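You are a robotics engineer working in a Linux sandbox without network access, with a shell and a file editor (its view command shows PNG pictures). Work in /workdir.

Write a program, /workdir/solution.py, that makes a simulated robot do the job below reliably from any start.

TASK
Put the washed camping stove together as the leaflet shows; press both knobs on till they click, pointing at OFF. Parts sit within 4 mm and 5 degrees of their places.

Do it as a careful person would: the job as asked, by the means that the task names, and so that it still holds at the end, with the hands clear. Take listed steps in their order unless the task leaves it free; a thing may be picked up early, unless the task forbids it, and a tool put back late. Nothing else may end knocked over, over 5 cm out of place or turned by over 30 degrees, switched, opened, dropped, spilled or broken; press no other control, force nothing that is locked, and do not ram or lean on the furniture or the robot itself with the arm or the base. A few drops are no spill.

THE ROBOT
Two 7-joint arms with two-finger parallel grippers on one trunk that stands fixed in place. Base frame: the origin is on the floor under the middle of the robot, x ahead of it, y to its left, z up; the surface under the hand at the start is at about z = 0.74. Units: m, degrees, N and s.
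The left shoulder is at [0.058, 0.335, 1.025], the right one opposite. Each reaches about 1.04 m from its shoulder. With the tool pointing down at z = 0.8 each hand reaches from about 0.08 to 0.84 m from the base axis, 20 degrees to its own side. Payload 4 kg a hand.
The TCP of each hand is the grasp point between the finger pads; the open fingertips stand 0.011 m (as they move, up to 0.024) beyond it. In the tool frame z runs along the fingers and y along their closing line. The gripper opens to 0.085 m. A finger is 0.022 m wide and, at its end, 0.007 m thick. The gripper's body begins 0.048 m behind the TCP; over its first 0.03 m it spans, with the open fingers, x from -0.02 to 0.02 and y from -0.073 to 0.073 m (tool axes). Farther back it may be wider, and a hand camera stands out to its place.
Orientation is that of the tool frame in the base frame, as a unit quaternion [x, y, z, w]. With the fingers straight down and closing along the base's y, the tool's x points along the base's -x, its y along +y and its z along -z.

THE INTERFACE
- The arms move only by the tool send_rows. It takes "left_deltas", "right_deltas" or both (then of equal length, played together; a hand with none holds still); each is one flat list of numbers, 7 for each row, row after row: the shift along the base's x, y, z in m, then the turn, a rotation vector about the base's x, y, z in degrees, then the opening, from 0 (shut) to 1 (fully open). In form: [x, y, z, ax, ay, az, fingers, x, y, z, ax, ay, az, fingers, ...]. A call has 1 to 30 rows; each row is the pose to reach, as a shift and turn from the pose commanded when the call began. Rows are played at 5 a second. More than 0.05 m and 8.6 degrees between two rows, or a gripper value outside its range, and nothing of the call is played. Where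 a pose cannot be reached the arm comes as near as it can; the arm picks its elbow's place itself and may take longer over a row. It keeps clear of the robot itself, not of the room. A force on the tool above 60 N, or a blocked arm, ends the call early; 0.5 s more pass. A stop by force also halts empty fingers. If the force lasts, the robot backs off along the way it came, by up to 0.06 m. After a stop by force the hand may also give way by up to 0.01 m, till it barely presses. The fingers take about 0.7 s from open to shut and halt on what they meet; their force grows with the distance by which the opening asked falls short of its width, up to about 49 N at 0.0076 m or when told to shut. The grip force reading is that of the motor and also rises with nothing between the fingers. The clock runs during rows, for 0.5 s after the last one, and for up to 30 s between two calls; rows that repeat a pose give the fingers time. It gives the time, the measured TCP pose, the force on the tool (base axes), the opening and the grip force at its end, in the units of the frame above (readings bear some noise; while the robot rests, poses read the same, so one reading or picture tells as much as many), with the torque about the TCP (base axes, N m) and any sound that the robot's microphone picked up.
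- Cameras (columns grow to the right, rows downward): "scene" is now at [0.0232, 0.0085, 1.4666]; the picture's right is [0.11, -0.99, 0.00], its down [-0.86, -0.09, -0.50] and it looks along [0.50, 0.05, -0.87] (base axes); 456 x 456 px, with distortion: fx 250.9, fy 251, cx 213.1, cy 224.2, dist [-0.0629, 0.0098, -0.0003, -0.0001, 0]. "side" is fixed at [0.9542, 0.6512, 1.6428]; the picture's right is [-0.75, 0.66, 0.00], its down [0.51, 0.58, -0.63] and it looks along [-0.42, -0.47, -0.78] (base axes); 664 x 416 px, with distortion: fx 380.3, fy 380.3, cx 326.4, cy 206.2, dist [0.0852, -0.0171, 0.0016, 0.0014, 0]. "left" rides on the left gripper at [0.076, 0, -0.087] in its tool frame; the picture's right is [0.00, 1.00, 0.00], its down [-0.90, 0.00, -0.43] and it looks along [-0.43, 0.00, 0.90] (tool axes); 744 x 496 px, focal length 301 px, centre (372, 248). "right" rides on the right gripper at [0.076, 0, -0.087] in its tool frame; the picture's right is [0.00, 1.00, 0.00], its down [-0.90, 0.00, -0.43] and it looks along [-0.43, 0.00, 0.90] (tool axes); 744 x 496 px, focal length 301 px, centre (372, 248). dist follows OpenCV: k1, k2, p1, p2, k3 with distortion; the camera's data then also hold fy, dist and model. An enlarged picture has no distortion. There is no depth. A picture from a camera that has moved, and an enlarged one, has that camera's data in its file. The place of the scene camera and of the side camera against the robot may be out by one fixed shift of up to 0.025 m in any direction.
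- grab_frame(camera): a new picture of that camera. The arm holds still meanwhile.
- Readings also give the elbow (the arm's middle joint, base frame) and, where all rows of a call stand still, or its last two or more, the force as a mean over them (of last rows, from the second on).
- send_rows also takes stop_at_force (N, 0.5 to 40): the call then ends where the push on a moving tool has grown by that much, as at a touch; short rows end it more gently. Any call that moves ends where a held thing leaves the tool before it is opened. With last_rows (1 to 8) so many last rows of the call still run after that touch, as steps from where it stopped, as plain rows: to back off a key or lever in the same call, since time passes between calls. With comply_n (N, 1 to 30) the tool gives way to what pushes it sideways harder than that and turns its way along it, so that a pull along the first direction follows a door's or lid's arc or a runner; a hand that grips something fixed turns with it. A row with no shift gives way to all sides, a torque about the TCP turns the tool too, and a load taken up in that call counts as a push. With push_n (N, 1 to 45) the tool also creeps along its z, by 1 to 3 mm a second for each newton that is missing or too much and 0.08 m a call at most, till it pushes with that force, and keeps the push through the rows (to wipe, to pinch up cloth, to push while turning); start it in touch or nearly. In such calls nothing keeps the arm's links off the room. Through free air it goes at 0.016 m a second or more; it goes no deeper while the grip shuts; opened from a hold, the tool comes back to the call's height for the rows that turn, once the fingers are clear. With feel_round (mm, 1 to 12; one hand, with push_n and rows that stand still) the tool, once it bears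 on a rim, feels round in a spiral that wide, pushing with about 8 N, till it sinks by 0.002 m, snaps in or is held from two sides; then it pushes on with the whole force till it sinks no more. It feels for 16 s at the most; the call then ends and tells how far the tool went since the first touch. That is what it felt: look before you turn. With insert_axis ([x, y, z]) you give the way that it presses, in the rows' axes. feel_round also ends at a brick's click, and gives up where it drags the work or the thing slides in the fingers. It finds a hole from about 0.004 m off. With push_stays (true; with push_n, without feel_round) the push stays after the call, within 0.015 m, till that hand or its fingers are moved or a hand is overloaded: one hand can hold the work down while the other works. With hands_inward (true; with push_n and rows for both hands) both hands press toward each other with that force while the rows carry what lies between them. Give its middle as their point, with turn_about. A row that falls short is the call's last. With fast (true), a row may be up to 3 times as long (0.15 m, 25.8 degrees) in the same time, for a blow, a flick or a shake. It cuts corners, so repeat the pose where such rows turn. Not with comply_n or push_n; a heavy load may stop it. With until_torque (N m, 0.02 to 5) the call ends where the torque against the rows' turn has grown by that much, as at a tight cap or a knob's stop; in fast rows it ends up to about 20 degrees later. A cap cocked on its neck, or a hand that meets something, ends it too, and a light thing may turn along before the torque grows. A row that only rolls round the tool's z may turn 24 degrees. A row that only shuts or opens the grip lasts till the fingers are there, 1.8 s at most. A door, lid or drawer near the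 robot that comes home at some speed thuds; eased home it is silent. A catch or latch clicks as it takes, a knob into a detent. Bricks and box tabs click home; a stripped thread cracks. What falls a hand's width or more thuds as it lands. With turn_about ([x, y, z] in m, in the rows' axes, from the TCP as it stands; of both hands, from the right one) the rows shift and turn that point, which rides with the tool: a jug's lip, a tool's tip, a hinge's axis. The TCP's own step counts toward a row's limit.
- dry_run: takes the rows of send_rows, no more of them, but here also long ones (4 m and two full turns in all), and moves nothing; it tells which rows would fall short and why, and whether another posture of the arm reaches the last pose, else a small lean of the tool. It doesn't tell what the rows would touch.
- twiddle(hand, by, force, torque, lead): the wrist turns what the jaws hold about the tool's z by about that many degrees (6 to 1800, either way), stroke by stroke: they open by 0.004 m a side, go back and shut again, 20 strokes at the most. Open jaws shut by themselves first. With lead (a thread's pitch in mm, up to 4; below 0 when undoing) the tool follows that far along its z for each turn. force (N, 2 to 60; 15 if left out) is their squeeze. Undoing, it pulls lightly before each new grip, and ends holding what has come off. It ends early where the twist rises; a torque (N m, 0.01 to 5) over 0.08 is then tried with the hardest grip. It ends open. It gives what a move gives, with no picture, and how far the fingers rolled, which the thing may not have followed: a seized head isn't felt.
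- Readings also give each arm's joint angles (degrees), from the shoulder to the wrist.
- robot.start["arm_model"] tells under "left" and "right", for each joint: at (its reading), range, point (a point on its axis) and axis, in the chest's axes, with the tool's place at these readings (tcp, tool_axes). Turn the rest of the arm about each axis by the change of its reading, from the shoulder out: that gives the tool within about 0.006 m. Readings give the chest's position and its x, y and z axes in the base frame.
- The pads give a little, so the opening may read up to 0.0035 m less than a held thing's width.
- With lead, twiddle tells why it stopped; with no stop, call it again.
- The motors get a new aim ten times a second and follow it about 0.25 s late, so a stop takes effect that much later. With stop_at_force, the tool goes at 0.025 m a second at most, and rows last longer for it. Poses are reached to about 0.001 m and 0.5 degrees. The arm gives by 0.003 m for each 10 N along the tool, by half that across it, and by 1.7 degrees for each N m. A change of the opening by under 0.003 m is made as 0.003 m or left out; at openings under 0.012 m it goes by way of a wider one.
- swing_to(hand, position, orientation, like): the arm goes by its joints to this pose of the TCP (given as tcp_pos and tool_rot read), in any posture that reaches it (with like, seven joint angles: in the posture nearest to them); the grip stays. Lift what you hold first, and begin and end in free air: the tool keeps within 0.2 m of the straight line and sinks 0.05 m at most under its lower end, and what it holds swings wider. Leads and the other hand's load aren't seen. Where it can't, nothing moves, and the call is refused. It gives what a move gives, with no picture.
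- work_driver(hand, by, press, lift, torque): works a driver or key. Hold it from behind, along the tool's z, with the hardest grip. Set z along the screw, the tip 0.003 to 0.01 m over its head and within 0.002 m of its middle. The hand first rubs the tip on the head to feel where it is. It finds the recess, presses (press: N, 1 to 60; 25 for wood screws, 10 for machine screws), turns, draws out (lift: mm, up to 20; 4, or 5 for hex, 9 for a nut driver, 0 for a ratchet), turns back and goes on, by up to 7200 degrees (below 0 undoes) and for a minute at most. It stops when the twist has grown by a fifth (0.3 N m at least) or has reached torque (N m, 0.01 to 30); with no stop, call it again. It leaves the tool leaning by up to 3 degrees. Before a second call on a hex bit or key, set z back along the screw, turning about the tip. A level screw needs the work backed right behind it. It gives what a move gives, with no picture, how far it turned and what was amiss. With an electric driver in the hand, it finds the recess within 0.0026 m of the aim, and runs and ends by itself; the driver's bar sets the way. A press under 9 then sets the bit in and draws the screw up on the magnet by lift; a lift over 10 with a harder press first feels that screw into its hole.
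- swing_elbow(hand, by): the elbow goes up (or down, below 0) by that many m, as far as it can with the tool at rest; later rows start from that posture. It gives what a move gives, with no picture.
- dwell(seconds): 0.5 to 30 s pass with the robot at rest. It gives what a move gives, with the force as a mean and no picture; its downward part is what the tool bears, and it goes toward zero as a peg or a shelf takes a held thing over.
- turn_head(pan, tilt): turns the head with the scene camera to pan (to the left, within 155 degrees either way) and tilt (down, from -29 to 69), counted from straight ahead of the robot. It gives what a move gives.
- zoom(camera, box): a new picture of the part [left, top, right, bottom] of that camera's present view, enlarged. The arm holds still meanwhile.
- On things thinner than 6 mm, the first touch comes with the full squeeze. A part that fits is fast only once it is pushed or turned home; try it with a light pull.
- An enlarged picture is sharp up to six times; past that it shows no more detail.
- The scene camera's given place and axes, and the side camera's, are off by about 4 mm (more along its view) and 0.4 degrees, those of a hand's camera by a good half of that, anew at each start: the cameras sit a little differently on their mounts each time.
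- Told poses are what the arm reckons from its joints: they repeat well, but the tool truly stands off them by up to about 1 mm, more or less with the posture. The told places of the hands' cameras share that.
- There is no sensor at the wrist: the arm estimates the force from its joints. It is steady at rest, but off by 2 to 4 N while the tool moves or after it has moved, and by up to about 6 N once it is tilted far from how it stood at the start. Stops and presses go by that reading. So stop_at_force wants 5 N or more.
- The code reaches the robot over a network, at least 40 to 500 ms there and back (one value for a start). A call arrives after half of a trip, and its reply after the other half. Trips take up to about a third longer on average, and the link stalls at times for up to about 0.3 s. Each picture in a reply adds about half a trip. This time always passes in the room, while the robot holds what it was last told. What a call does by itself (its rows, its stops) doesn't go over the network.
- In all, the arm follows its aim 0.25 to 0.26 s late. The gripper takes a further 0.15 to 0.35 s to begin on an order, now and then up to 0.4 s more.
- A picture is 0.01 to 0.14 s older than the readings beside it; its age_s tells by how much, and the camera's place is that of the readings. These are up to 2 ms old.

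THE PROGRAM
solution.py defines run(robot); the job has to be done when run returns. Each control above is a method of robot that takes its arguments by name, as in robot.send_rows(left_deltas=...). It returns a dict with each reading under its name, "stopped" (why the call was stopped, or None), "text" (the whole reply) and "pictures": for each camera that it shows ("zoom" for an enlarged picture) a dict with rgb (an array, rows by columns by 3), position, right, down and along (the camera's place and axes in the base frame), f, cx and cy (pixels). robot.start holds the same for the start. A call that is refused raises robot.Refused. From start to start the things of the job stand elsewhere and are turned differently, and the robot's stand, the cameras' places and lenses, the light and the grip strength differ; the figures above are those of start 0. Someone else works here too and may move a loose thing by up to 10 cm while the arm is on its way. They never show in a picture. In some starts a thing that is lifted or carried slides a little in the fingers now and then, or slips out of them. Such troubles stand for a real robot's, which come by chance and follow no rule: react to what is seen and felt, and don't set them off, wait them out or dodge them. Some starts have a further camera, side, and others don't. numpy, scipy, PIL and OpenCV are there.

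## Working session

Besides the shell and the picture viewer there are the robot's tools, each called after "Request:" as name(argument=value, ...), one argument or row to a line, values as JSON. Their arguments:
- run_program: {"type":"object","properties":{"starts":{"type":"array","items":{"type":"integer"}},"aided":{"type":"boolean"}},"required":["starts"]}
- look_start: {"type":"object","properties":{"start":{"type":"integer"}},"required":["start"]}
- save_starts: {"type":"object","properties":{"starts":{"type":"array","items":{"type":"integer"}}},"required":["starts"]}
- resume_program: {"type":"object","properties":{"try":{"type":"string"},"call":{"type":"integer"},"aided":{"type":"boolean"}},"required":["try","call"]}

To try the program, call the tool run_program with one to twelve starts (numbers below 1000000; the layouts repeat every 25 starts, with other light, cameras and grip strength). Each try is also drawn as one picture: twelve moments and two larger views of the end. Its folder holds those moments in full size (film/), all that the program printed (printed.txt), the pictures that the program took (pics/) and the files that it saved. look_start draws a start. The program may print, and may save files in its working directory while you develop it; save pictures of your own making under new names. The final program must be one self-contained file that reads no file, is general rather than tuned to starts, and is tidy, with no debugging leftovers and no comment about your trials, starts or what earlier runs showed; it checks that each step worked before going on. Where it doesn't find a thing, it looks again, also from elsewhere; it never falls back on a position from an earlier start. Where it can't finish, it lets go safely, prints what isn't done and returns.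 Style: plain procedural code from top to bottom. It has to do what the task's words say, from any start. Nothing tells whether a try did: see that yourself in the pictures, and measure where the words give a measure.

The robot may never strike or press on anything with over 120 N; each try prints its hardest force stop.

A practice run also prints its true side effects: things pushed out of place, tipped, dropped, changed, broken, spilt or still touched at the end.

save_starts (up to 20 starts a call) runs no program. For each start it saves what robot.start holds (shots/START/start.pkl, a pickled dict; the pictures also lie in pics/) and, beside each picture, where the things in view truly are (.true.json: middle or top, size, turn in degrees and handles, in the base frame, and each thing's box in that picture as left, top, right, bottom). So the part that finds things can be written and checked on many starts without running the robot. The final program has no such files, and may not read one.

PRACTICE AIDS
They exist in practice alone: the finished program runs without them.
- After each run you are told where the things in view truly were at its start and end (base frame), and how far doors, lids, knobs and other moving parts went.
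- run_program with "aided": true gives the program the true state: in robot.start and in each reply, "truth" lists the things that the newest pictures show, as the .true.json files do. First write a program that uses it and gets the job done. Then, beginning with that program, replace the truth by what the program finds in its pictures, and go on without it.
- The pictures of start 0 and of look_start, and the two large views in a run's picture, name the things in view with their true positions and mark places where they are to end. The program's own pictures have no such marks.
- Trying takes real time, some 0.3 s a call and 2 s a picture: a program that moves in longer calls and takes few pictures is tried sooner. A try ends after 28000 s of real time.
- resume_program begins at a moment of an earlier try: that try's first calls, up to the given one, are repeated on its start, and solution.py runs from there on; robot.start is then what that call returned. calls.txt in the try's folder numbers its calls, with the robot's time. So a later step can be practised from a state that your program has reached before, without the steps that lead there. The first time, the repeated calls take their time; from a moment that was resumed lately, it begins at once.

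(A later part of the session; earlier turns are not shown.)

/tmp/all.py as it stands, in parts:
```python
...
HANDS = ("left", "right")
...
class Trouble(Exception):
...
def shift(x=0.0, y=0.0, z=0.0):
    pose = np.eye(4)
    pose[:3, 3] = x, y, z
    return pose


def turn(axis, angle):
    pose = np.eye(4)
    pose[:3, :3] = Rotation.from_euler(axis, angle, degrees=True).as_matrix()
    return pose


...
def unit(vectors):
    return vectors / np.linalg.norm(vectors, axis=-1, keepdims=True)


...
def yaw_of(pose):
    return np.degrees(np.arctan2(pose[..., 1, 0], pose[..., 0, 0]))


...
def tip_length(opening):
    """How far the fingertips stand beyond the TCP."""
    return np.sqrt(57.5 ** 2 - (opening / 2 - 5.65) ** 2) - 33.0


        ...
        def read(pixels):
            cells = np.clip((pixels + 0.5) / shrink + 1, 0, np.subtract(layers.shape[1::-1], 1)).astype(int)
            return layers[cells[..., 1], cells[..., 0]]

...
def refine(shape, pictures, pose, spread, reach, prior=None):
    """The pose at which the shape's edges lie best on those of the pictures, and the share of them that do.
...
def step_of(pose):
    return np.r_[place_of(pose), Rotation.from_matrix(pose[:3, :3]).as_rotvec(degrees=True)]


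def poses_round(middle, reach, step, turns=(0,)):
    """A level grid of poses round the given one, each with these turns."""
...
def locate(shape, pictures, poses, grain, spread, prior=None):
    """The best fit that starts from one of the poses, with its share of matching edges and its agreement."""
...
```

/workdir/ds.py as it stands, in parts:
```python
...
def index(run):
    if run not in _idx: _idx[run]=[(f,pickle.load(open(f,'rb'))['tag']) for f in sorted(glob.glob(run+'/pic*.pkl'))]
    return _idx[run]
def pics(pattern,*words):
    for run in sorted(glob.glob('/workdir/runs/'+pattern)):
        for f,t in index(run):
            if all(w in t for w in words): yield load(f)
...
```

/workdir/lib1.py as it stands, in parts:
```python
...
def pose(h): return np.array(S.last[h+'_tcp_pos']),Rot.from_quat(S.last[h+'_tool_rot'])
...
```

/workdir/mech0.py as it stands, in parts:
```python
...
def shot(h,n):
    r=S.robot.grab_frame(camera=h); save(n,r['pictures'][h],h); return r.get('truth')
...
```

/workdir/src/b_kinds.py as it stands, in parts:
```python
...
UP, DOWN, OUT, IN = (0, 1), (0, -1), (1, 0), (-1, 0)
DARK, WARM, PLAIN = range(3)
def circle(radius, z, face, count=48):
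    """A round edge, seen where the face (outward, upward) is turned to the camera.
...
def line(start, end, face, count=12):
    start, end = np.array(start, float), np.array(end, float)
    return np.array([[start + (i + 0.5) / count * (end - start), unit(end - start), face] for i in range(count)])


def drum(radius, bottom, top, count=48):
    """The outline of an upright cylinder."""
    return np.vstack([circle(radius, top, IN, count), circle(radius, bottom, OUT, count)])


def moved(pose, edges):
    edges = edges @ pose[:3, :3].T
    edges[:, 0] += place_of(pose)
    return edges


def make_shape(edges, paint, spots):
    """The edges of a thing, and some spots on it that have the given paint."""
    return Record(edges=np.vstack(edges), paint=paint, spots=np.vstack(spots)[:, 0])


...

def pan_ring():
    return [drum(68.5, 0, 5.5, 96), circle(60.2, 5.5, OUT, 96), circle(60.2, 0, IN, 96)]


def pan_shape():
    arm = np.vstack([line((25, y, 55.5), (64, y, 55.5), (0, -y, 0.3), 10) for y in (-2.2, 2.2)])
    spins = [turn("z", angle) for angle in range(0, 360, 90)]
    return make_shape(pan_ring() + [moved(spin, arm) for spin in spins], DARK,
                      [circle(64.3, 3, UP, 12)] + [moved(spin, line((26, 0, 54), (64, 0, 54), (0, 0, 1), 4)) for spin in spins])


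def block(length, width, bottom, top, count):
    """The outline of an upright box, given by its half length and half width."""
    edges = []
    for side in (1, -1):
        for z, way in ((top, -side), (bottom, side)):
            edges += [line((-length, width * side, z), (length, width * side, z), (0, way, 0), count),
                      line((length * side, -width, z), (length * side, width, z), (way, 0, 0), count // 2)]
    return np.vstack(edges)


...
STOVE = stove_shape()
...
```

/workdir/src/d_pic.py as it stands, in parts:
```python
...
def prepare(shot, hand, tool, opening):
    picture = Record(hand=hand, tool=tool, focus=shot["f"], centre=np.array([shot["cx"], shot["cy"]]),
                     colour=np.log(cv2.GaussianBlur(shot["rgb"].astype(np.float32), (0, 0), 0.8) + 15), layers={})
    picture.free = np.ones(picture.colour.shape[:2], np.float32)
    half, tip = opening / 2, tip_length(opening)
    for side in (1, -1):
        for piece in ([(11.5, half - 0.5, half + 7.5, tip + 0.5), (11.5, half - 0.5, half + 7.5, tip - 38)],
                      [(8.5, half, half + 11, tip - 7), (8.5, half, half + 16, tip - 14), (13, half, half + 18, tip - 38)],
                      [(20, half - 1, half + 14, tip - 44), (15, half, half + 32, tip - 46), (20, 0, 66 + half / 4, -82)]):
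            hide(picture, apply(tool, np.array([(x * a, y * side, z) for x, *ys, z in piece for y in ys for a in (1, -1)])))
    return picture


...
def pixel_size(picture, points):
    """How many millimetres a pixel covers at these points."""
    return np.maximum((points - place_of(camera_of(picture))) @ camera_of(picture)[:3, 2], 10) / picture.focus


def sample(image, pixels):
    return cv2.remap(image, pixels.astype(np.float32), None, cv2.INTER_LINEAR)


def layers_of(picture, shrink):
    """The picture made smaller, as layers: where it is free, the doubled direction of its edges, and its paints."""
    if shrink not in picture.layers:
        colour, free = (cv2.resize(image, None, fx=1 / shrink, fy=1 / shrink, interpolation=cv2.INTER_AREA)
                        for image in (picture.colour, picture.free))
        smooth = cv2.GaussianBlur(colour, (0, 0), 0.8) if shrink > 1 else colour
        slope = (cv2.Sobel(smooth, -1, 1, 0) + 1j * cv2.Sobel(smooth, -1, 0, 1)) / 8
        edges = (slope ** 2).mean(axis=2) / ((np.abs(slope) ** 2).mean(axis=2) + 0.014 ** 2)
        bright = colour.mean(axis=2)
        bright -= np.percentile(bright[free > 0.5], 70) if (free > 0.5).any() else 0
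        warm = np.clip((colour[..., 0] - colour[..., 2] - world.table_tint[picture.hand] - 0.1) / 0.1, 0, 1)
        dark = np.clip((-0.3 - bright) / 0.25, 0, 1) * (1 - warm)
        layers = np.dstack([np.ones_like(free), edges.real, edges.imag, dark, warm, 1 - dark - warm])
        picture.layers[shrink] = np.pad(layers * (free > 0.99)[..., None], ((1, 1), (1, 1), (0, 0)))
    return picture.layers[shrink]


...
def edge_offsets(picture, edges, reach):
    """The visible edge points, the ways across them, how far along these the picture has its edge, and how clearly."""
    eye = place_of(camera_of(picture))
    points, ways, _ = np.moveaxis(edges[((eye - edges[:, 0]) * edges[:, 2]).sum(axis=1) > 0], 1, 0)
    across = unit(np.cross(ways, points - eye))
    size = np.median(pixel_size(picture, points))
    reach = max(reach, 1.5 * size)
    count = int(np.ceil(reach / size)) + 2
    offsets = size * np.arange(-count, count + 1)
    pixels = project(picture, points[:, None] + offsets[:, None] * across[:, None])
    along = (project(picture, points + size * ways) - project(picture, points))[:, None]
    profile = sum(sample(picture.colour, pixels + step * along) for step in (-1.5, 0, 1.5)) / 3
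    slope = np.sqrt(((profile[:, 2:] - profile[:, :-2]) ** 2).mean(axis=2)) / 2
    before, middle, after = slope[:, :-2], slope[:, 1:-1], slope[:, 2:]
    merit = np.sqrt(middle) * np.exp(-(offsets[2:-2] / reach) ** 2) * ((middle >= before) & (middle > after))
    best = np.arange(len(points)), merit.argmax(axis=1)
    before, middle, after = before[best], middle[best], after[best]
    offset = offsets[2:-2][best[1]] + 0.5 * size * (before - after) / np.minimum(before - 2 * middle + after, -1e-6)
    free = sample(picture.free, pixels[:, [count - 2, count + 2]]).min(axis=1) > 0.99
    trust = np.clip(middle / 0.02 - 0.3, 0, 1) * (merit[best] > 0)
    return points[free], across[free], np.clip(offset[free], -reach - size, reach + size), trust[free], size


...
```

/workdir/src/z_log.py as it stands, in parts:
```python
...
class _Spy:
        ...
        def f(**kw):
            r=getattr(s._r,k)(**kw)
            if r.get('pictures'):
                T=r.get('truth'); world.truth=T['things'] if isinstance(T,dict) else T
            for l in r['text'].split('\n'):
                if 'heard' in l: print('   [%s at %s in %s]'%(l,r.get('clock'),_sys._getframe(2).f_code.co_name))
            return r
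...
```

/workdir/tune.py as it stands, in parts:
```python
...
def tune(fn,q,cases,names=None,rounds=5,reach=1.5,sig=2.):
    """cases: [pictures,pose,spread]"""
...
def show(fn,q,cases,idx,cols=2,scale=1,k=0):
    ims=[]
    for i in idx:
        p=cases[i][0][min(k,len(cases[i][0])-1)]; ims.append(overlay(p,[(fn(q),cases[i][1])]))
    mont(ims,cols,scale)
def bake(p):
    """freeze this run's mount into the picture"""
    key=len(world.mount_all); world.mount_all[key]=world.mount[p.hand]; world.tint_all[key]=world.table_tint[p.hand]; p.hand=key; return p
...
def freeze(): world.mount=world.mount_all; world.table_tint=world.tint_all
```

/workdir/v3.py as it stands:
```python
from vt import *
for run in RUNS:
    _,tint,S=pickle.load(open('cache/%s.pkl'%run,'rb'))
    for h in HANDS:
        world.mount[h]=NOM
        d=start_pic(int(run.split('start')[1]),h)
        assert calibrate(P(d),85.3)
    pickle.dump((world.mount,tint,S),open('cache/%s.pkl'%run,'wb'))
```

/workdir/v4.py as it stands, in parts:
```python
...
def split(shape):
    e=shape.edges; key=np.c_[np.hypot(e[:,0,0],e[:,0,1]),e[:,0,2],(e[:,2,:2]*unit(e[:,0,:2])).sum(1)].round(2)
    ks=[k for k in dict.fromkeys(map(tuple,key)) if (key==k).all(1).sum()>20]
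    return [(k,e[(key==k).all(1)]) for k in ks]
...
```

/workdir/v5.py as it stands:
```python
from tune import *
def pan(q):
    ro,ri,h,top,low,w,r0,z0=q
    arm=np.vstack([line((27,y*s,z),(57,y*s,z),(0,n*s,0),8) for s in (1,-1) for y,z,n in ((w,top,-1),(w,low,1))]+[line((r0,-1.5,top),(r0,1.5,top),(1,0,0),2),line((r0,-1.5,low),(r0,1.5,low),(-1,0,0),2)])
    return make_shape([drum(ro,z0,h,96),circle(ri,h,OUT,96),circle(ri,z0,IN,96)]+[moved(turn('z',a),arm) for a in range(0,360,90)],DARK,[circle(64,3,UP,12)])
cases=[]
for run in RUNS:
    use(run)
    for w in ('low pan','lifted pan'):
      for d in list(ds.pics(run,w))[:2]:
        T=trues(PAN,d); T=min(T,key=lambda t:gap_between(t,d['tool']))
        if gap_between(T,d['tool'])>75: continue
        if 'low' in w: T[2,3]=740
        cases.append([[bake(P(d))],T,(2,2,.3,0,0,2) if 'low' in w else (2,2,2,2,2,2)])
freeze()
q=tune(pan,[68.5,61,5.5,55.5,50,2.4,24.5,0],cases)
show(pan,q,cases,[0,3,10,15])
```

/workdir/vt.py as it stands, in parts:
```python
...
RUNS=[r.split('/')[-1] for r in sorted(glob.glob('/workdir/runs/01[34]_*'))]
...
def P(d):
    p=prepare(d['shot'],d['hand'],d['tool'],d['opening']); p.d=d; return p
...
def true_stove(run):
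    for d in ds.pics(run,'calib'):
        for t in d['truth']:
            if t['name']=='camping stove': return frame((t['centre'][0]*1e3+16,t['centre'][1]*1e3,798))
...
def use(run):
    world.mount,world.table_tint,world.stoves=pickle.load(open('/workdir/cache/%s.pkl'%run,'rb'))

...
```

View /workdir/m.png

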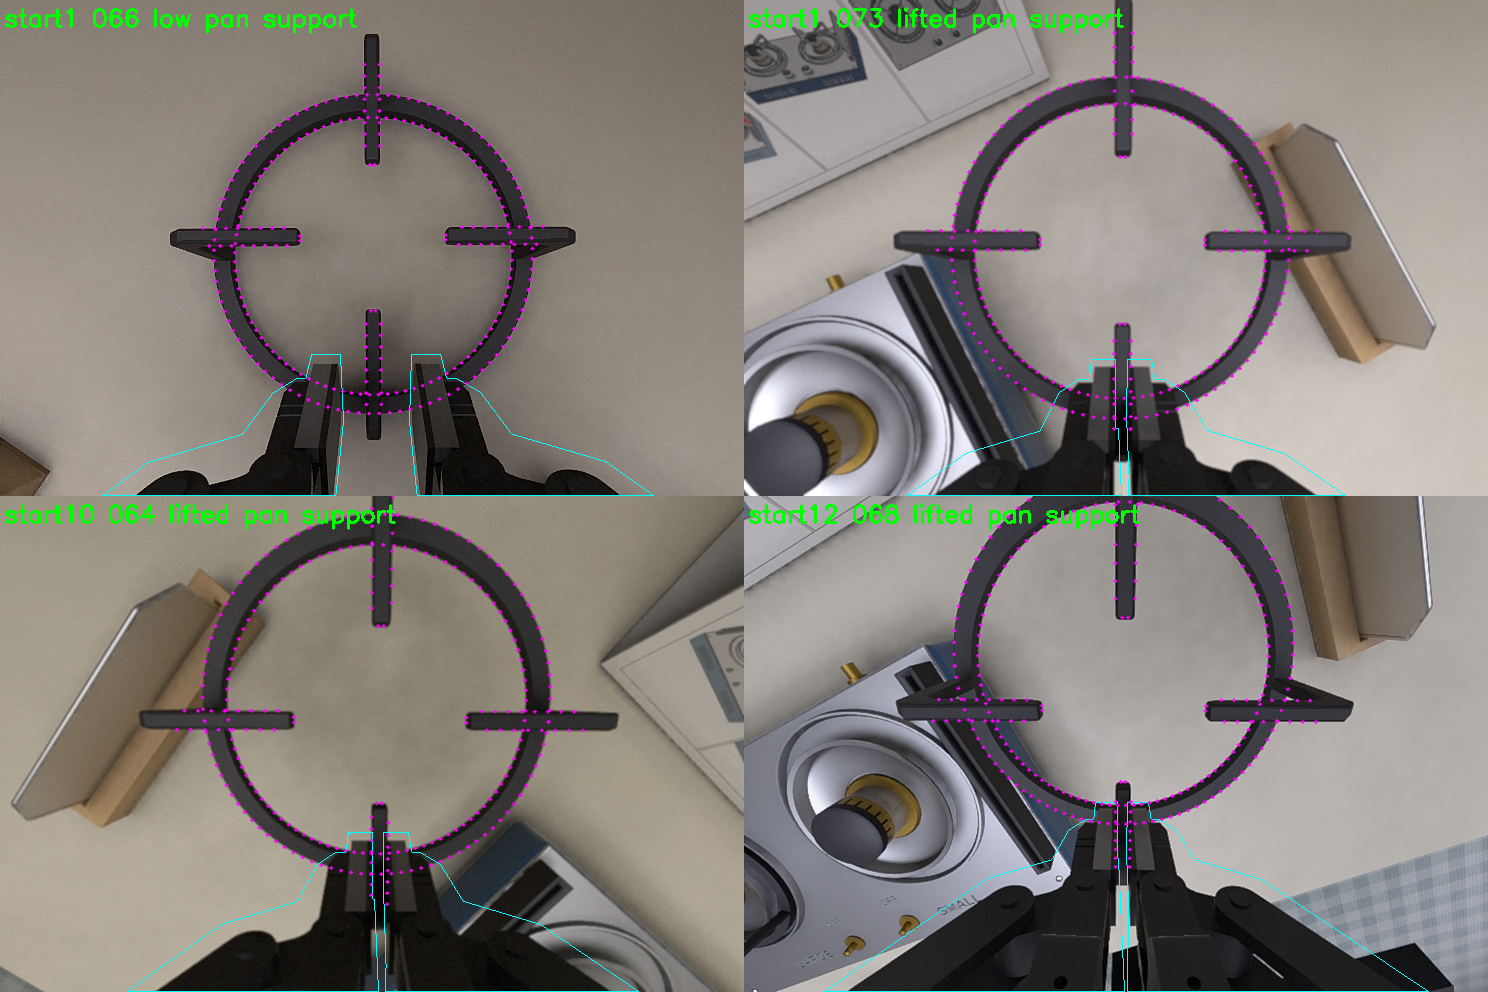

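```bash
cd /workdir; python3 - <<'E'
s=open('src/b_kinds.py').read()
a=s.index("def pan_ring"); b=s.index("def block(")
s=s[:a]+'''def pan_shape():
    ring = [drum(68.05, 0.1, 6.5, 96), circle(61, 6.5, OUT, 96), circle(61, 0.1, IN, 96)]
    arm = np.vstack([line((27, 2.42 * side, z), (57, 2.42 * side, z), (0, way * side, 0), 8)
                     for side in (1, -1) for z, way in ((54.7, -1), (49, 1))]
                    + [line((24.55, -1.5, z), (24.55, 1.5, z), (way, 0, 0), 2) for z, way in ((54.7, 1), (49, -1))])
    spins = [turn("z", angle) for angle in range(0, 360, 90)]
    return make_shape(ring + [moved(spin, arm) for spin in spins], DARK,
                      [circle(64.5, 3, UP, 12)] + [moved(spin, line((26, 0, 52), (64, 0, 52), (0, 0, 1), 4)) for spin in spins])


'''+s[b:]
open('src/b_kinds.py','w').write(s)
E
cat > v6.py <<'E'
from tune import *
def stove(q):
    jr,jh,sr,sh,sx,sy,br,bh,cx,cy,cl,cw,ch,sl,sw,ri,rh,ro,jy,tr,tz=q
    E=[]
    for s in (1,-1):
        E+=[moved(shift(0,jy*s),np.vstack([drum(jr,0,jh,64),circle(sr,sh,UP,24),circle(ri,0,IN,64),circle(ri,rh,UP,64),circle(ro,0,OUT,64)])),
            moved(shift(sx,sy*s),np.vstack([drum(br,0,bh,24),circle(tr,tz,UP,12)])),
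            moved(shift(cx,cy*s),np.vstack([line((-60,y*k,z),(60,y*k,z),(0,0,1),16) for k in (1,-1) for y,z in ((cw,ch),(sw,ch))]+[line((x*k,-w,ch),(x*k,w,ch),(0,0,1),4) for k in (1,-1) for x,w in ((cl,4),(sl,1.5))]+[line((-60,-s*cw,0),(60,-s*cw,0),(0,-s,0),16)]))]
    return make_shape(E,WARM,[circle(17,5,UP,8)])
cases=[]
for run in RUNS:
    use(run); T=true_stove(run)
    for d in ds.pics(run,'calib'):
        p=P(d); f=locate(STOVE,[p],poses_round(T,4,1),1,(3,3,1,0,0,.3))
        cases.append([[bake(p)],f.pose,(2,2,.5,.1,.1,.3)])
freeze()
q=tune(stove,[25.5,5,8,18,-103.7,32,9,2,-10,186,81,6,24,77.5,2.5,71.1,4.5,73,95,2.05,14],cases,reach=2,rounds=7)
print(dict(zip('jr,jh,sr,sh,sx,sy,br,bh,cx,cy,cl,cw,ch,sl,sw,ri,rh,ro,jy,tr,tz'.split(','),q.round(2).tolist())))
print(np.mean([c[1][2,3] for c in cases]),np.std([yaw_of(c[1]) for c in cases]),np.mean([yaw_of(c[1]) for c in cases]))
show(stove,q,cases,[2,3,14,21])
E
python3 v6.py
```

```text
share 0.80 min 0.69 [  25.61    6.16    7.99   17.96 -103.41   31.84    8.49    2.78   -9.68  186.01   80.59    5.94   22.95   77.78    2.8    70.96    4.9    72.66   94.66    1.93   14.4 ]
share 0.88 min 0.80 [  25.96    6.18    7.97   18.59 -103.25   31.77    8.36    3.08   -9.47  186.04   80.22    5.88   22.53   77.71    2.7    70.75    5.62   72.27   94.3     1.75   14.05]
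share 0.92 min 0.83 [  26.08    6.22    7.96   18.86 -103.22   31.77    8.35    3.08   -9.45  186.07   80.06    5.87   22.44   77.55    2.63   70.63    6.     72.09   94.17    1.68   13.79]
share 0.93 min 0.86 [  26.08    6.45    7.95   19.08 -103.16   31.76    8.33    3.23   -9.46  186.07   79.97    5.86   22.43   77.26    2.62   70.54    6.28   71.93   94.08    1.66   13.8 ]
share 0.94 min 0.85 [  26.06    6.63    7.95   19.23 -103.11   31.74    8.31    3.39   -9.47  186.06   79.92    5.85   22.44   76.84    2.65   70.48    6.47   71.81   94.02    1.65   13.88]
share 0.94 min 0.84 [  26.04    6.73    7.94   19.31 -103.08   31.73    8.3     3.51   -9.53  186.06   79.89    5.86   22.48   76.32    2.72   70.45    6.57   71.72   93.98    1.65   13.94]
share 0.94 min 0.84 [  26.04    6.78    7.94   19.35 -103.06   31.73    8.29    3.59   -9.61  186.06   79.86    5.87   22.53   76.07    2.82   70.43    6.62   71.66   93.96    1.64   13.99]
sd [0.02 0.08 0.02 0.06 0.04 0.02 0.03 0.18 0.05 0.06 0.06 0.02 0.05 0.07 0.04 0.02 0.05 0.03 0.03 0.02 0.13]
{'jr': 26.04, 'jh': 6.78, 'sr': 7.94, 'sh': 19.35, 'sx': -103.06, 'sy': 31.73, 'br': 8.29, 'bh': 3.59, 'cx': -9.61, 'cy': 186.06, 'cl': 79.86, 'cw': 5.87, 'ch': 22.53, 'sl': 76.07, 'sw': 2.82, 'ri': 70.43, 'rh': 6.62, 'ro': 71.66, 'jy': 93.96, 'tr': 1.64, 'tz': 13.99}
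798.3490177512679 0.14202674096765447 -0.02967317946212963
```

View /workdir/m.png

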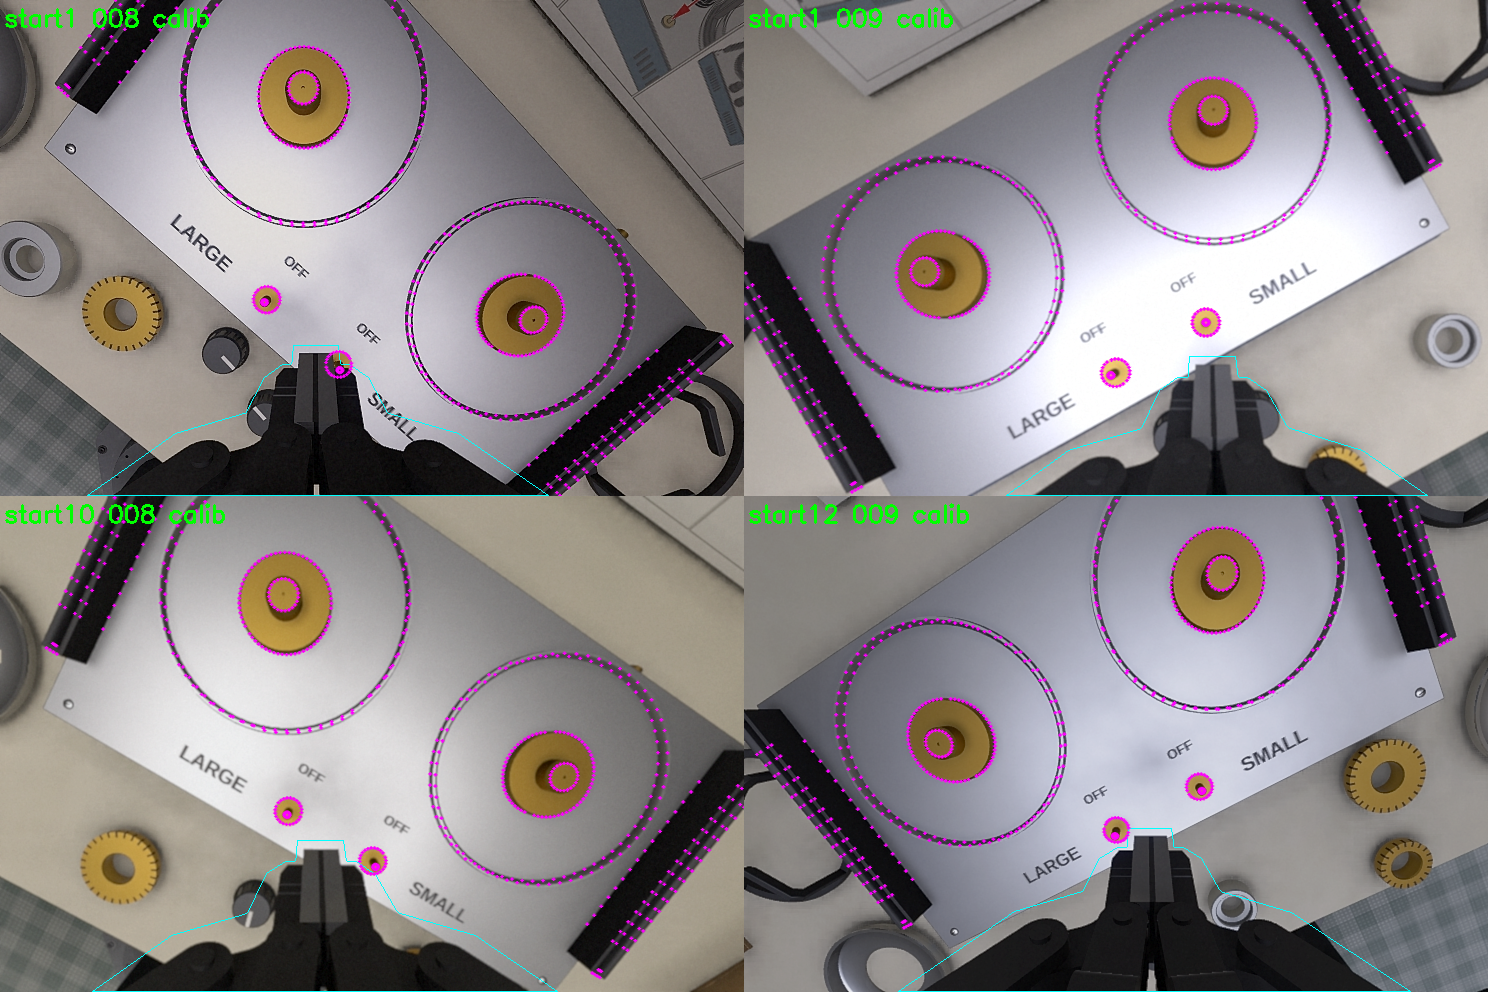

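```bash
cd /workdir; cat > v6.py <<'E'
from tune import *
NAMES='jr,j0,jh,sr,sh,sx,sy,br,b0,bh,cx,cy,cl,cw,c0,ch,sl,sw,ri,r0,rh,ro,tr,tz,jy'.split(',')
def stove(q):
    jr,j0,jh,sr,sh,sx,sy,br,b0,bh,cx,cy,cl,cw,c0,ch,sl,sw,ri,r0,rh,ro,tr,tz,jy=q
    E=[]; jy=95+jy*.02
    for s in (1,-1):
        E+=[moved(shift(0,jy*s),np.vstack([drum(jr,j0,jh,64),circle(sr,sh,UP,24),circle(ri,r0,IN,64),circle(ri,rh,UP,64),circle(ro,rh,UP,64)])),
            moved(shift(sx,sy*s),np.vstack([drum(br,b0,bh,24),circle(tr,tz,UP,12)])),
            moved(shift(cx,cy*s),np.vstack([line((-60,y*k,z),(60,y*k,z),(0,0,1),16) for k in (1,-1) for y,z in ((cw,ch),(sw,ch))]+[line((x*k,-w,ch),(x*k,w,ch),(0,0,1),4) for k in (1,-1) for x,w in ((cl,4),(sl,1.5))]+[line((-60,-s*cw,c0),(60,-s*cw,c0),(0,-s,0),16)]))]
    return make_shape(E,WARM,[circle(17,5,UP,8)])
cases=[]; close=[]
for run in RUNS:
    use(run); T=true_stove(run)
    for h in HANDS:
        L=[P(d) for d in ds.pics(run,'calib') if d['hand']==h]
        if len(L)<3: continue
        f=locate(STOVE,L,poses_round(T,4,1),1,(3,3,1,0,0,.3)); print(run,h,step_of(np.linalg.inv(T)@f.pose)[[0,1,2,5]])
        f.pose[2,3]=798
        cases.append([[bake(p) for p in L],f.pose,(2,2,.5,.1,.1,.3)])
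        for w in ('target knob','after wind'):
            for d in ds.pics(run,w):
                if d['hand']==h and 'knob' in w: close.append([[bake(P(d))],f.pose,(1,1,.5,.1,.1,.1)])
freeze()
q=tune(stove,[26,0,5,8,18,-103.7,32,8.5,0,2,-9.7,186,80,6,0,22,77,2.7,71,0,4.5,73,1.8,13,0],cases,reach=1.5,rounds=7)
print(dict(zip(NAMES,q.round(2).tolist())))
print(np.mean([c[1][2,3] for c in cases]),np.std([c[1][2,3] for c in cases]),np.std([yaw_of(c[1]) for c in cases]),np.mean([yaw_of(c[1]) for c in cases]))
for c in close: c[1],_=refine(stove(q),c[0],c[1],c[2],2)
show(stove,q,close,[0,5,10,13])
E
python3 v6.py
```

```text
013_start1 left [ 0.06  0.39  0.94 -0.01]
013_start1 right [-0.13 -0.34  0.16 -0.05]
013_start2 left [0.77 0.27 0.81 0.18]
013_start2 right [ 1.11 -0.28  1.05 -0.04]
014_start10 left [ 1.12  0.99 -0.7  -0.13]
014_start10 right [ 1.81 -1.44  0.69  0.05]
014_start12 left [ 0.08 -0.85  1.39 -0.26]
014_start12 right [ 0.03 -0.35  0.44  0.07]
014_start14 left [ 1.1   0.41 -0.41 -0.1 ]
014_start14 right [ 0.08 -0.16  0.66  0.13]
014_start17 left [-0.16  1.23  0.03 -0.02]
014_start17 right [-0.21 -0.1  -0.17 -0.19]
014_start18 left [ 0.27  0.21  0.12 -0.08]
014_start18 right [-0.11 -0.94  0.57  0.12]
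014_start19 left [ 0.99 -0.59  0.44 -0.18]
014_start19 right [ 0.75 -0.12  0.75 -0.01]
014_start3 left [ 1.21  0.27  0.36 -0.11]
014_start3 right [ 0.3  -0.12  1.02 -0.06]
014_start5 left [ 0.95  1.1   0.28 -0.22]
014_start5 right [ 0.09 -0.39  0.5   0.06]
014_start8 left [ 0.02 -0.12  0.24 -0.02]
014_start8 right [-0.15 -2.18 -0.82  0.  ]
share 0.85 min 0.79 [  26.39    0.32    4.21    8.03   17.59 -103.79   31.98    8.47   -0.44    1.9    -9.78  186.09   80.04    5.92    0.1    22.17   76.5     2.47   71.15   -0.51    4.39   72.99    1.73   12.85
    0.03]
share 0.86 min 0.79 [  26.62    0.52    3.69    8.03   17.38 -103.87   31.98    8.46   -0.67    1.79   -9.9   186.17   80.06    5.87    0.03   22.15   76.25    2.36   71.22   -1.23    4.28   72.99    1.69   12.69
   -0.17]
share 0.87 min 0.79 [  26.69    0.5     3.5     8.03   17.26 -103.91   31.98    8.46   -0.79    1.72   -9.96  186.25   80.1     5.84   -0.09   22.06   76.15    2.31   71.25   -2.06    4.2    72.99    1.67   12.58
   -0.12]
share 0.90 min 0.81 [  26.71    0.45    3.41    8.03   17.19 -103.92   31.98    8.45   -0.83    1.69   -9.97  186.36   80.16    5.82   -0.26   21.91   76.15    2.28   71.26   -2.6     4.18   72.99    1.66   12.54
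   -0.04]
share 0.91 min 0.81 [  26.72    0.42    3.37    8.03   17.15 -103.93   31.98    8.45   -0.84    1.7    -9.98  186.47   80.22    5.81   -0.43   21.77   76.17    2.27   71.25   -2.87    4.2    73.      1.66   12.53
    0.15]
share 0.91 min 0.82 [  26.73    0.39    3.35    8.03   17.13 -103.94   31.97    8.45   -0.84    1.71   -9.98  186.54   80.26    5.79   -0.55   21.69   76.2     2.27   71.24   -3.03    4.21   73.01    1.65   12.53
    0.47]
share 0.91 min 0.83 [  26.73    0.38    3.34    8.03   17.12 -103.95   31.97    8.45   -0.83    1.73   -9.98  186.58   80.29    5.77   -0.63   21.65   76.21    2.28   71.24   -3.13    4.24   73.01    1.65   12.54
    0.56]
sd [0.02 0.16 0.14 0.02 0.14 0.05 0.03 0.04 0.25 0.24 0.04 0.15 0.09 0.04 0.23 0.21 0.08 0.04 0.03 0.14 0.13 0.03 0.02 0.2  1.5 ]
{'jr': 26.73, 'j0': 0.38, 'jh': 3.34, 'sr': 8.03, 'sh': 17.12, 'sx': -103.95, 'sy': 31.97, 'br': 8.45, 'b0': -0.83, 'bh': 1.73, 'cx': -9.98, 'cy': 186.58, 'cl': 80.29, 'cw': 5.77, 'c0': -0.63, 'ch': 21.65, 'sl': 76.21, 'sw': 2.28, 'ri': 71.24, 'r0': -3.13, 'rh': 4.24, 'ro': 73.01, 'tr': 1.65, 'tz': 12.54, 'jy': 0.56}
797.9716577162253 0.5344920437166407 0.15110607721999442 -0.02156391706587685
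```

View /workdir/m.png

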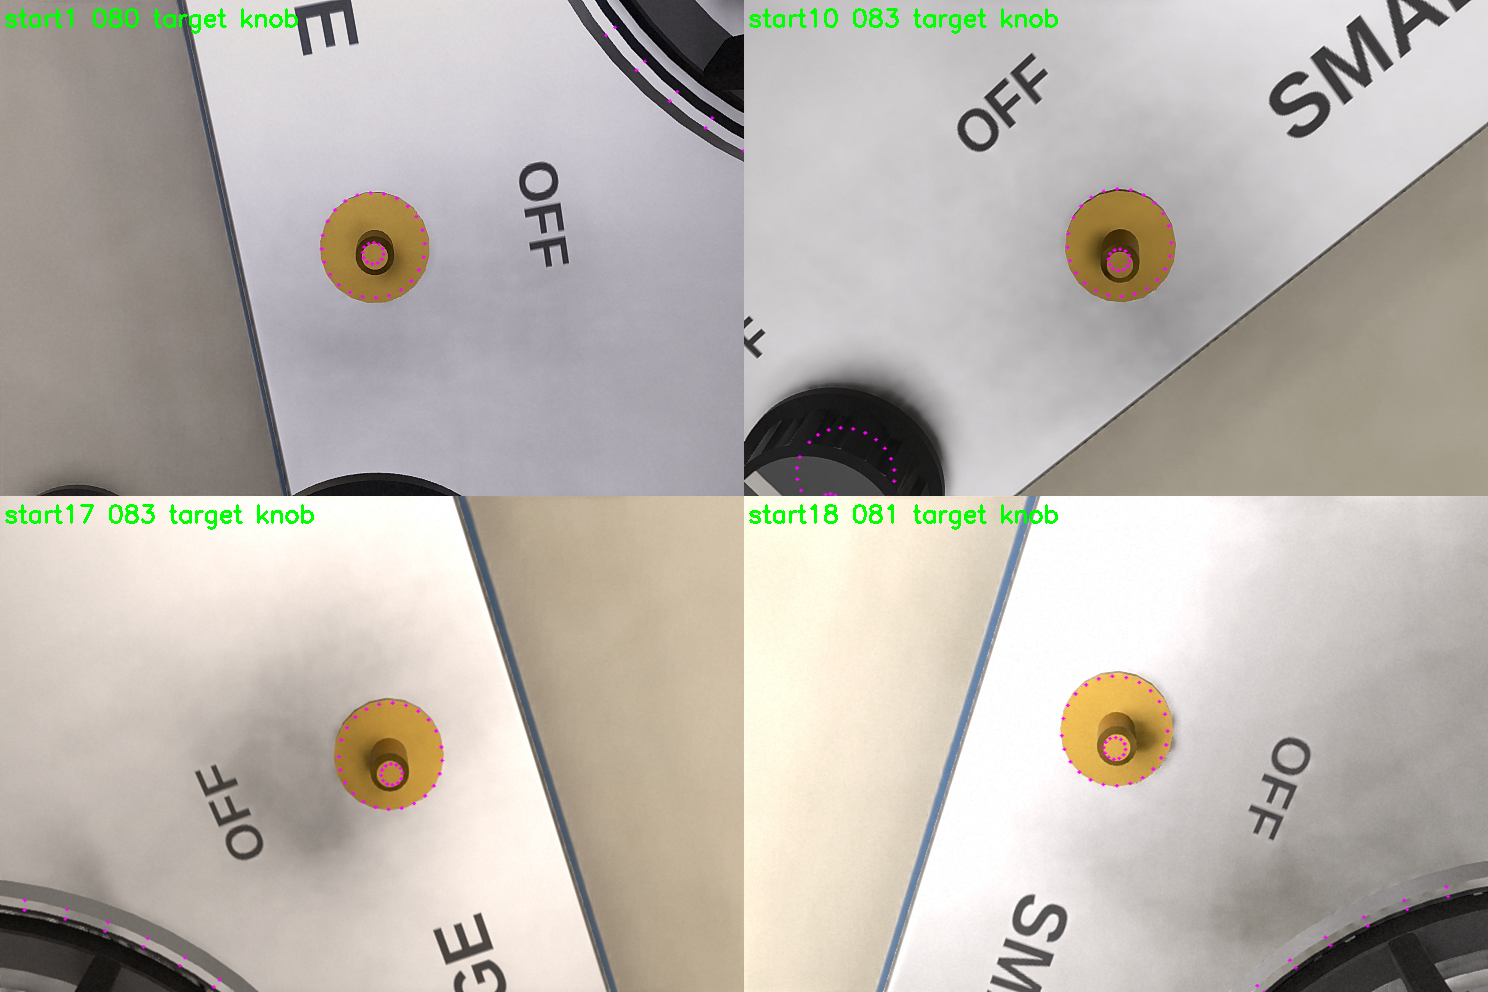

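```bash
cd /workdir; python3 - <<'E'
s=open('src/d_pic.py').read()
s=s.replace('colour=np.log(cv2.GaussianBlur(shot["rgb"].astype(np.float32), (0, 0), 0.8) + 15)','colour=cv2.GaussianBlur(shot["rgb"].astype(np.float32), (0, 0), 0.8) + 15')
s=s.replace("for image in (picture.colour, picture.free))","for image in (np.log(picture.colour), picture.free))")
s=s.replace('''    merit = np.sqrt(middle) * np.exp(-(offsets[2:-2] / reach) ** 2) * ((middle >= before) & (middle > after))
''','''    contrast = middle / profile[:, 2:-2].mean(axis=2) * ((middle >= before) & (middle > after))
    merit = np.sqrt(contrast) * np.exp(-(offsets[2:-2] / reach) ** 2)
''')
s=s.replace("trust = np.clip(middle / 0.02 - 0.3, 0, 1) * (merit[best] > 0)","trust = np.clip(contrast[best] / 0.02 - 0.3, 0, 1)")
open('src/d_pic.py','w').write(s)
s=open('v6.py').read()
s=s.replace("print(run,h,step_of(np.linalg.inv(T)@f.pose)[[0,1,2,5]])","")
s=s.replace("""        for w in ('target knob','after wind'):
            for d in ds.pics(run,w):
                if d['hand']==h and 'knob' in w: close.append([[bake(P(d))],f.pose,(1,1,.5,.1,.1,.1)])
""","""        for w in ('target knob','target drip','target large burner body','target small burner body'):
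            for d in ds.pics(run,w):
                if d['hand']==h: close.append([[bake(P(d))],f.pose,(1,1,.5,.1,.1,.1)])
""")
s=s.replace("show(stove,q,close,[0,5,10,13])","show(stove,q,close,[1,2,3,13,14,15])")
open('v6.py','w').write(s)
E
python3 v3.py; python3 v4.py; python3 v5.py | tail -2; python3 v6.py | tail -2
```

```text
all:495: RuntimeWarning: divide by zero encountered in divide
all:495: RuntimeWarning: invalid value encountered in divide
all:495: RuntimeWarning: invalid value encountered in multiply
numpy/linalg/_linalg.py:2431: RuntimeWarning: invalid value encountered in det
  r = _umath_linalg.det(a, signature=signature)
Traceback (most recent call last):
  File "/workdir/v4.py", line 30, in <module>
    f=locate(kind.shape,[p],poses_round(T,8,1),1,(5,5,.05,0,0,5 if kind in (PAN,SHIELD) else 0))
  File "all", line 557, in locate
  File "all", line 512, in refine
  File "all", line 527, in step_of
  File "scipy/spatial/transform/_rotation.pyx", line 1159, in scipy.spatial.transform._rotation.Rotation.from_matrix
numpy.linalg.LinAlgError: SVD did not converge
all:495: RuntimeWarning: divide by zero encountered in divide
all:495: RuntimeWarning: invalid value encountered in divide
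all:495: RuntimeWarning: invalid value encountered in multiply
numpy/linalg/_linalg.py:2431: RuntimeWarning: invalid value encountered in det
  r = _umath_linalg.det(a, signature=signature)
Traceback (most recent call last):
  File "/workdir/v5.py", line 16, in <module>
    q=tune(pan,[68.5,61,5.5,55.5,50,2.4,24.5,0],cases)
  File "/workdir/tune.py", line 9, in tune
    c[1],share=refine(sh,c[0],c[1],c[2],r*1.3,pr); shares.append(share); pose=c[1]; sp=np.array(c[2],float)
               ~~~~~~^^^^^^^^^^^^^^^^^^^^^^^^^^^^
  File "all", line 512, in refine
  File "all", line 527, in step_of
  File "scipy/spatial/transform/_rotation.pyx", line 1159, in scipy.spatial.transform._rotation.Rotation.from_matrix
numpy.linalg.LinAlgError: SVD did not converge
all:495: RuntimeWarning: divide by zero encountered in divide
all:495: RuntimeWarning: invalid value encountered in divide
all:495: RuntimeWarning: invalid value encountered in multiply
numpy/linalg/_linalg.py:2431: RuntimeWarning: invalid value encountered in det
  r = _umath_linalg.det(a, signature=signature)
Traceback (most recent call last):
  File "/workdir/v6.py", line 17, in <module>
    f=locate(STOVE,L,poses_round(T,4,1),1,(3,3,1,0,0,.3));
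  File "all", line 557, in locate
  File "all", line 512, in refine
  File "all", line 527, in step_of
  File "scipy/spatial/transform/_rotation.pyx", line 1159, in scipy.spatial.transform._rotation.Rotation.from_matrix
numpy.linalg.LinAlgError: SVD did not converge
```

View /workdir/m.png

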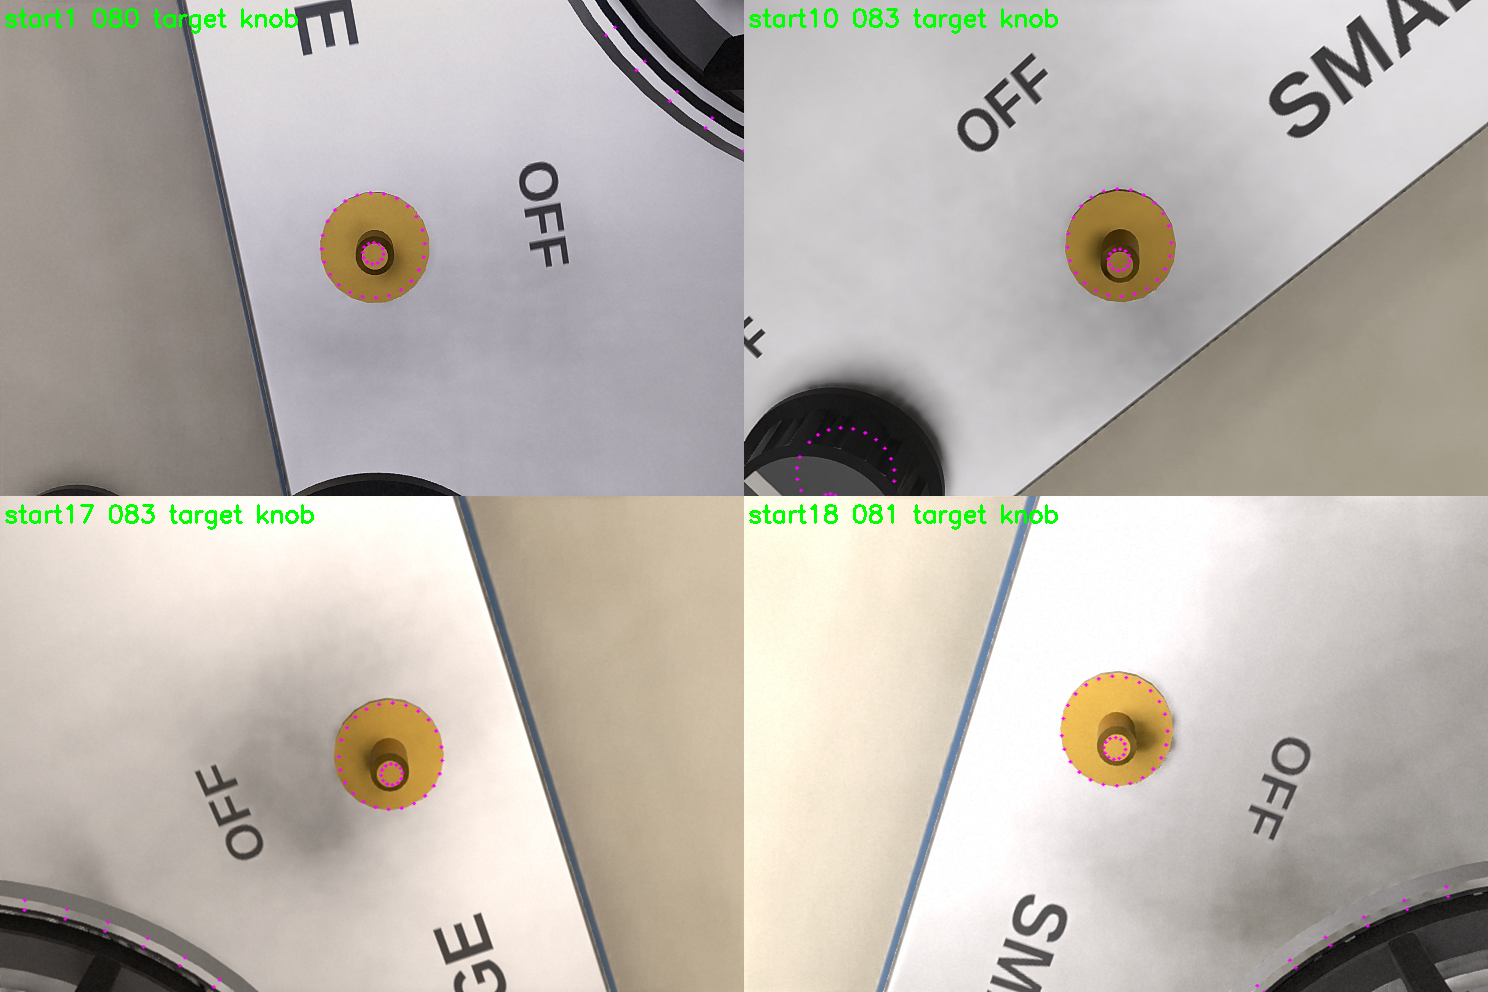

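```bash
cd /workdir; python3 - <<'E'
s=open('src/d_pic.py').read()
s=s.replace("profile[:, 2:-2].mean(axis=2) *","(profile[:, 2:-2].mean(axis=2) + 15) *")
s=s.replace('(0, 0), 0.8) + 15, layers','(0, 0), 0.8), layers').replace("np.log(picture.colour), picture.free","np.log(picture.colour + 15), picture.free")
s=s.replace('''    points, ways, _ = np.moveaxis(edges[((eye - edges[:, 0]) * edges[:, 2]).sum(axis=1) > 0], 1, 0)
    across = unit(np.cross(ways, points - eye))
    size = np.median(pixel_size(picture, points))
''','''    points, ways, faces = np.moveaxis(edges, 1, 0)
    across = unit(np.cross(ways, points - eye))
    size = np.median(pixel_size(picture, points))
''')
s=s.replace('''    free = sample(picture.free, pixels[:, [count - 2, count + 2]]).min(axis=1) > 0.99
''','''    free = sample(picture.free, pixels[:, [count - 3, count + 3]]).min(axis=1) > 0.99
    free &= ((eye - points) * faces).sum(axis=1) > 0
''')
s=s.replace('''    half, tip = opening / 2, tip_length(opening)
    for side in (1, -1):
        for piece''','''    cv2.rectangle(picture.free, (0, 0), np.subtract(picture.free.shape[::-1], 1), 0, 5)
    half, tip = opening / 2, tip_length(opening)
    for side in (1, -1):
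        for piece''')
open('src/d_pic.py','w').write(s)
E
grep -n "colour" src/d_pic.py | head -3; python3 v3.py; python3 v4.py; python3 v5.py | tail -2; python3 v6.py | tail -2
```

```text
18:                     colour=cv2.GaussianBlur(shot["rgb"].astype(np.float32), (0, 0), 0.8), layers={})
19:    picture.free = np.ones(picture.colour.shape[:2], np.float32)
59:        colour, free = (cv2.resize(image, None, fx=1 / shrink, fy=1 / shrink, interpolation=cv2.INTER_AREA)
/workdir/runs/014_start10/pic069.pkl namespace(pose=array([[  -0.85,    0.53,    0.  ,  922.63],
       [  -0.53,   -0.85,    0.  , -358.89],
       [   0.  ,    0.  ,    1.  ,  740.01],
       [   0.  ,    0.  ,    0.  ,    1.  ]]), share=np.float64(0.9567099567099567), score=np.float64(0.8268036457668314))
/workdir/runs/014_start17/pic069.pkl namespace(pose=array([[ -0.77,   0.63,   0.  , 872.83],
       [ -0.63,  -0.77,   0.  , 370.54],
       [  0.  ,   0.  ,   1.  , 739.98],
       [  0.  ,   0.  ,   0.  ,   1.  ]]), share=np.float64(0.9626556016597511), score=np.float64(0.8398217433274966))
drip ring [56.8 14.2  0. ] -> [56.73 14.33] clear 0.99 mad 0.09
drip ring [53.5 13.8  0. ] -> [53.56 13.77] clear 0.97 mad 0.06
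drip ring [27.9  1.   0. ] -> [27.91  0.98] clear 1.00 mad 0.06
large burner body [26.95 20.    0.  ] -> [26.92 20.03] clear 1.00 mad 0.06
large burner body [27.9  0.8  1. ] -> [27.88  0.72] clear 0.76 mad 0.09
large burner body [15.85 20.    0.  ] -> [15.89 19.99] clear 0.99 mad 0.03
large burner body [10.35 13.5   0.  ] -> [10.38 13.53] clear 1.00 mad 0.02
small burner body [18.95 20.    0.  ] -> [18.95 19.98] clear 0.99 mad 0.02
small burner body [19.9  0.8  1. ] -> [19.95  1.22] clear 0.82 mad 0.07
small burner body [15.85 20.    0.  ] -> [15.89 20.  ] clear 1.00 mad 0.02
small burner body [10.35 13.5   0.  ] -> [10.39 13.52] clear 1.00 mad 0.02
large flame ring [28.85 16.   -1.  ] -> [28.97 15.88] clear 1.00 mad 0.08
large flame ring [28.85  5.7   1.  ] -> [28.8   5.63] clear 0.99 mad 0.11
large flame ring [12.85 16.    0.  ] -> [12.89 15.93] clear 1.00 mad 0.04
small flame ring [20.85 16.   -1.  ] -> [20.96 15.95] clear 1.00 mad 0.06
small flame ring [20.85  5.7   1.  ] -> [20.85  5.54] clear 1.00 mad 0.06
small flame ring [12.85 16.    0.  ] -> [12.91 15.92] clear 1.00 mad 0.03
large burner cap [29.9 12.1 -1. ] -> [30.   12.03] clear 1.00 mad 0.04
large burner cap [29.9  5.6  1. ] -> [29.97  5.67] clear 0.98 mad 0.06
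small burner cap [21.9 12.1 -1. ] -> [21.99 12.17] clear 1.00 mad 0.06
small burner cap [21.9  5.6  1. ] -> [21.97  5.58] clear 1.00 mad 0.05
pan support [68.05  6.5  -1.  ] -> [68.03  6.98] clear 0.94 mad 0.10
pan support [61.   0.1 -1. ] -> [60.98  0.01] clear 0.95 mad 0.07
knob [14.05 21.    0.  ] -> [14.08 21.16] clear 0.97 mad 0.09
knob [18.  0.  1.] -> [17.83 -0.58] clear 1.00 mad 0.05
share 0.96 min 0.81 [68.11 61.02  6.78 54.64 48.92  2.49 24.48 -0.09]
sd [0.29 0.26 0.79 0.61 0.64 0.02 0.12 0.82]
{'jr': 26.89, 'j0': 0.26, 'jh': 3.59, 'sr': 7.94, 'sh': 17.43, 'sx': -103.96, 'sy': 31.99, 'br': 8.73, 'b0': -0.57, 'bh': 1.89, 'cx': -9.99, 'cy': 186.32, 'cl': 80.28, 'cw': 5.62, 'c0': -0.52, 'ch': 22.25, 'sl': 76.4, 'sw': 2.45, 'ri': 71.31, 'r0': -3.04, 'rh': 4.6, 'ro': 72.99, 'tr': 1.57, 'tz': 12.98, 'jy': 0.37}
797.974705612781 0.5489444656331042 0.1447495825287039 -0.01935523438163852
```

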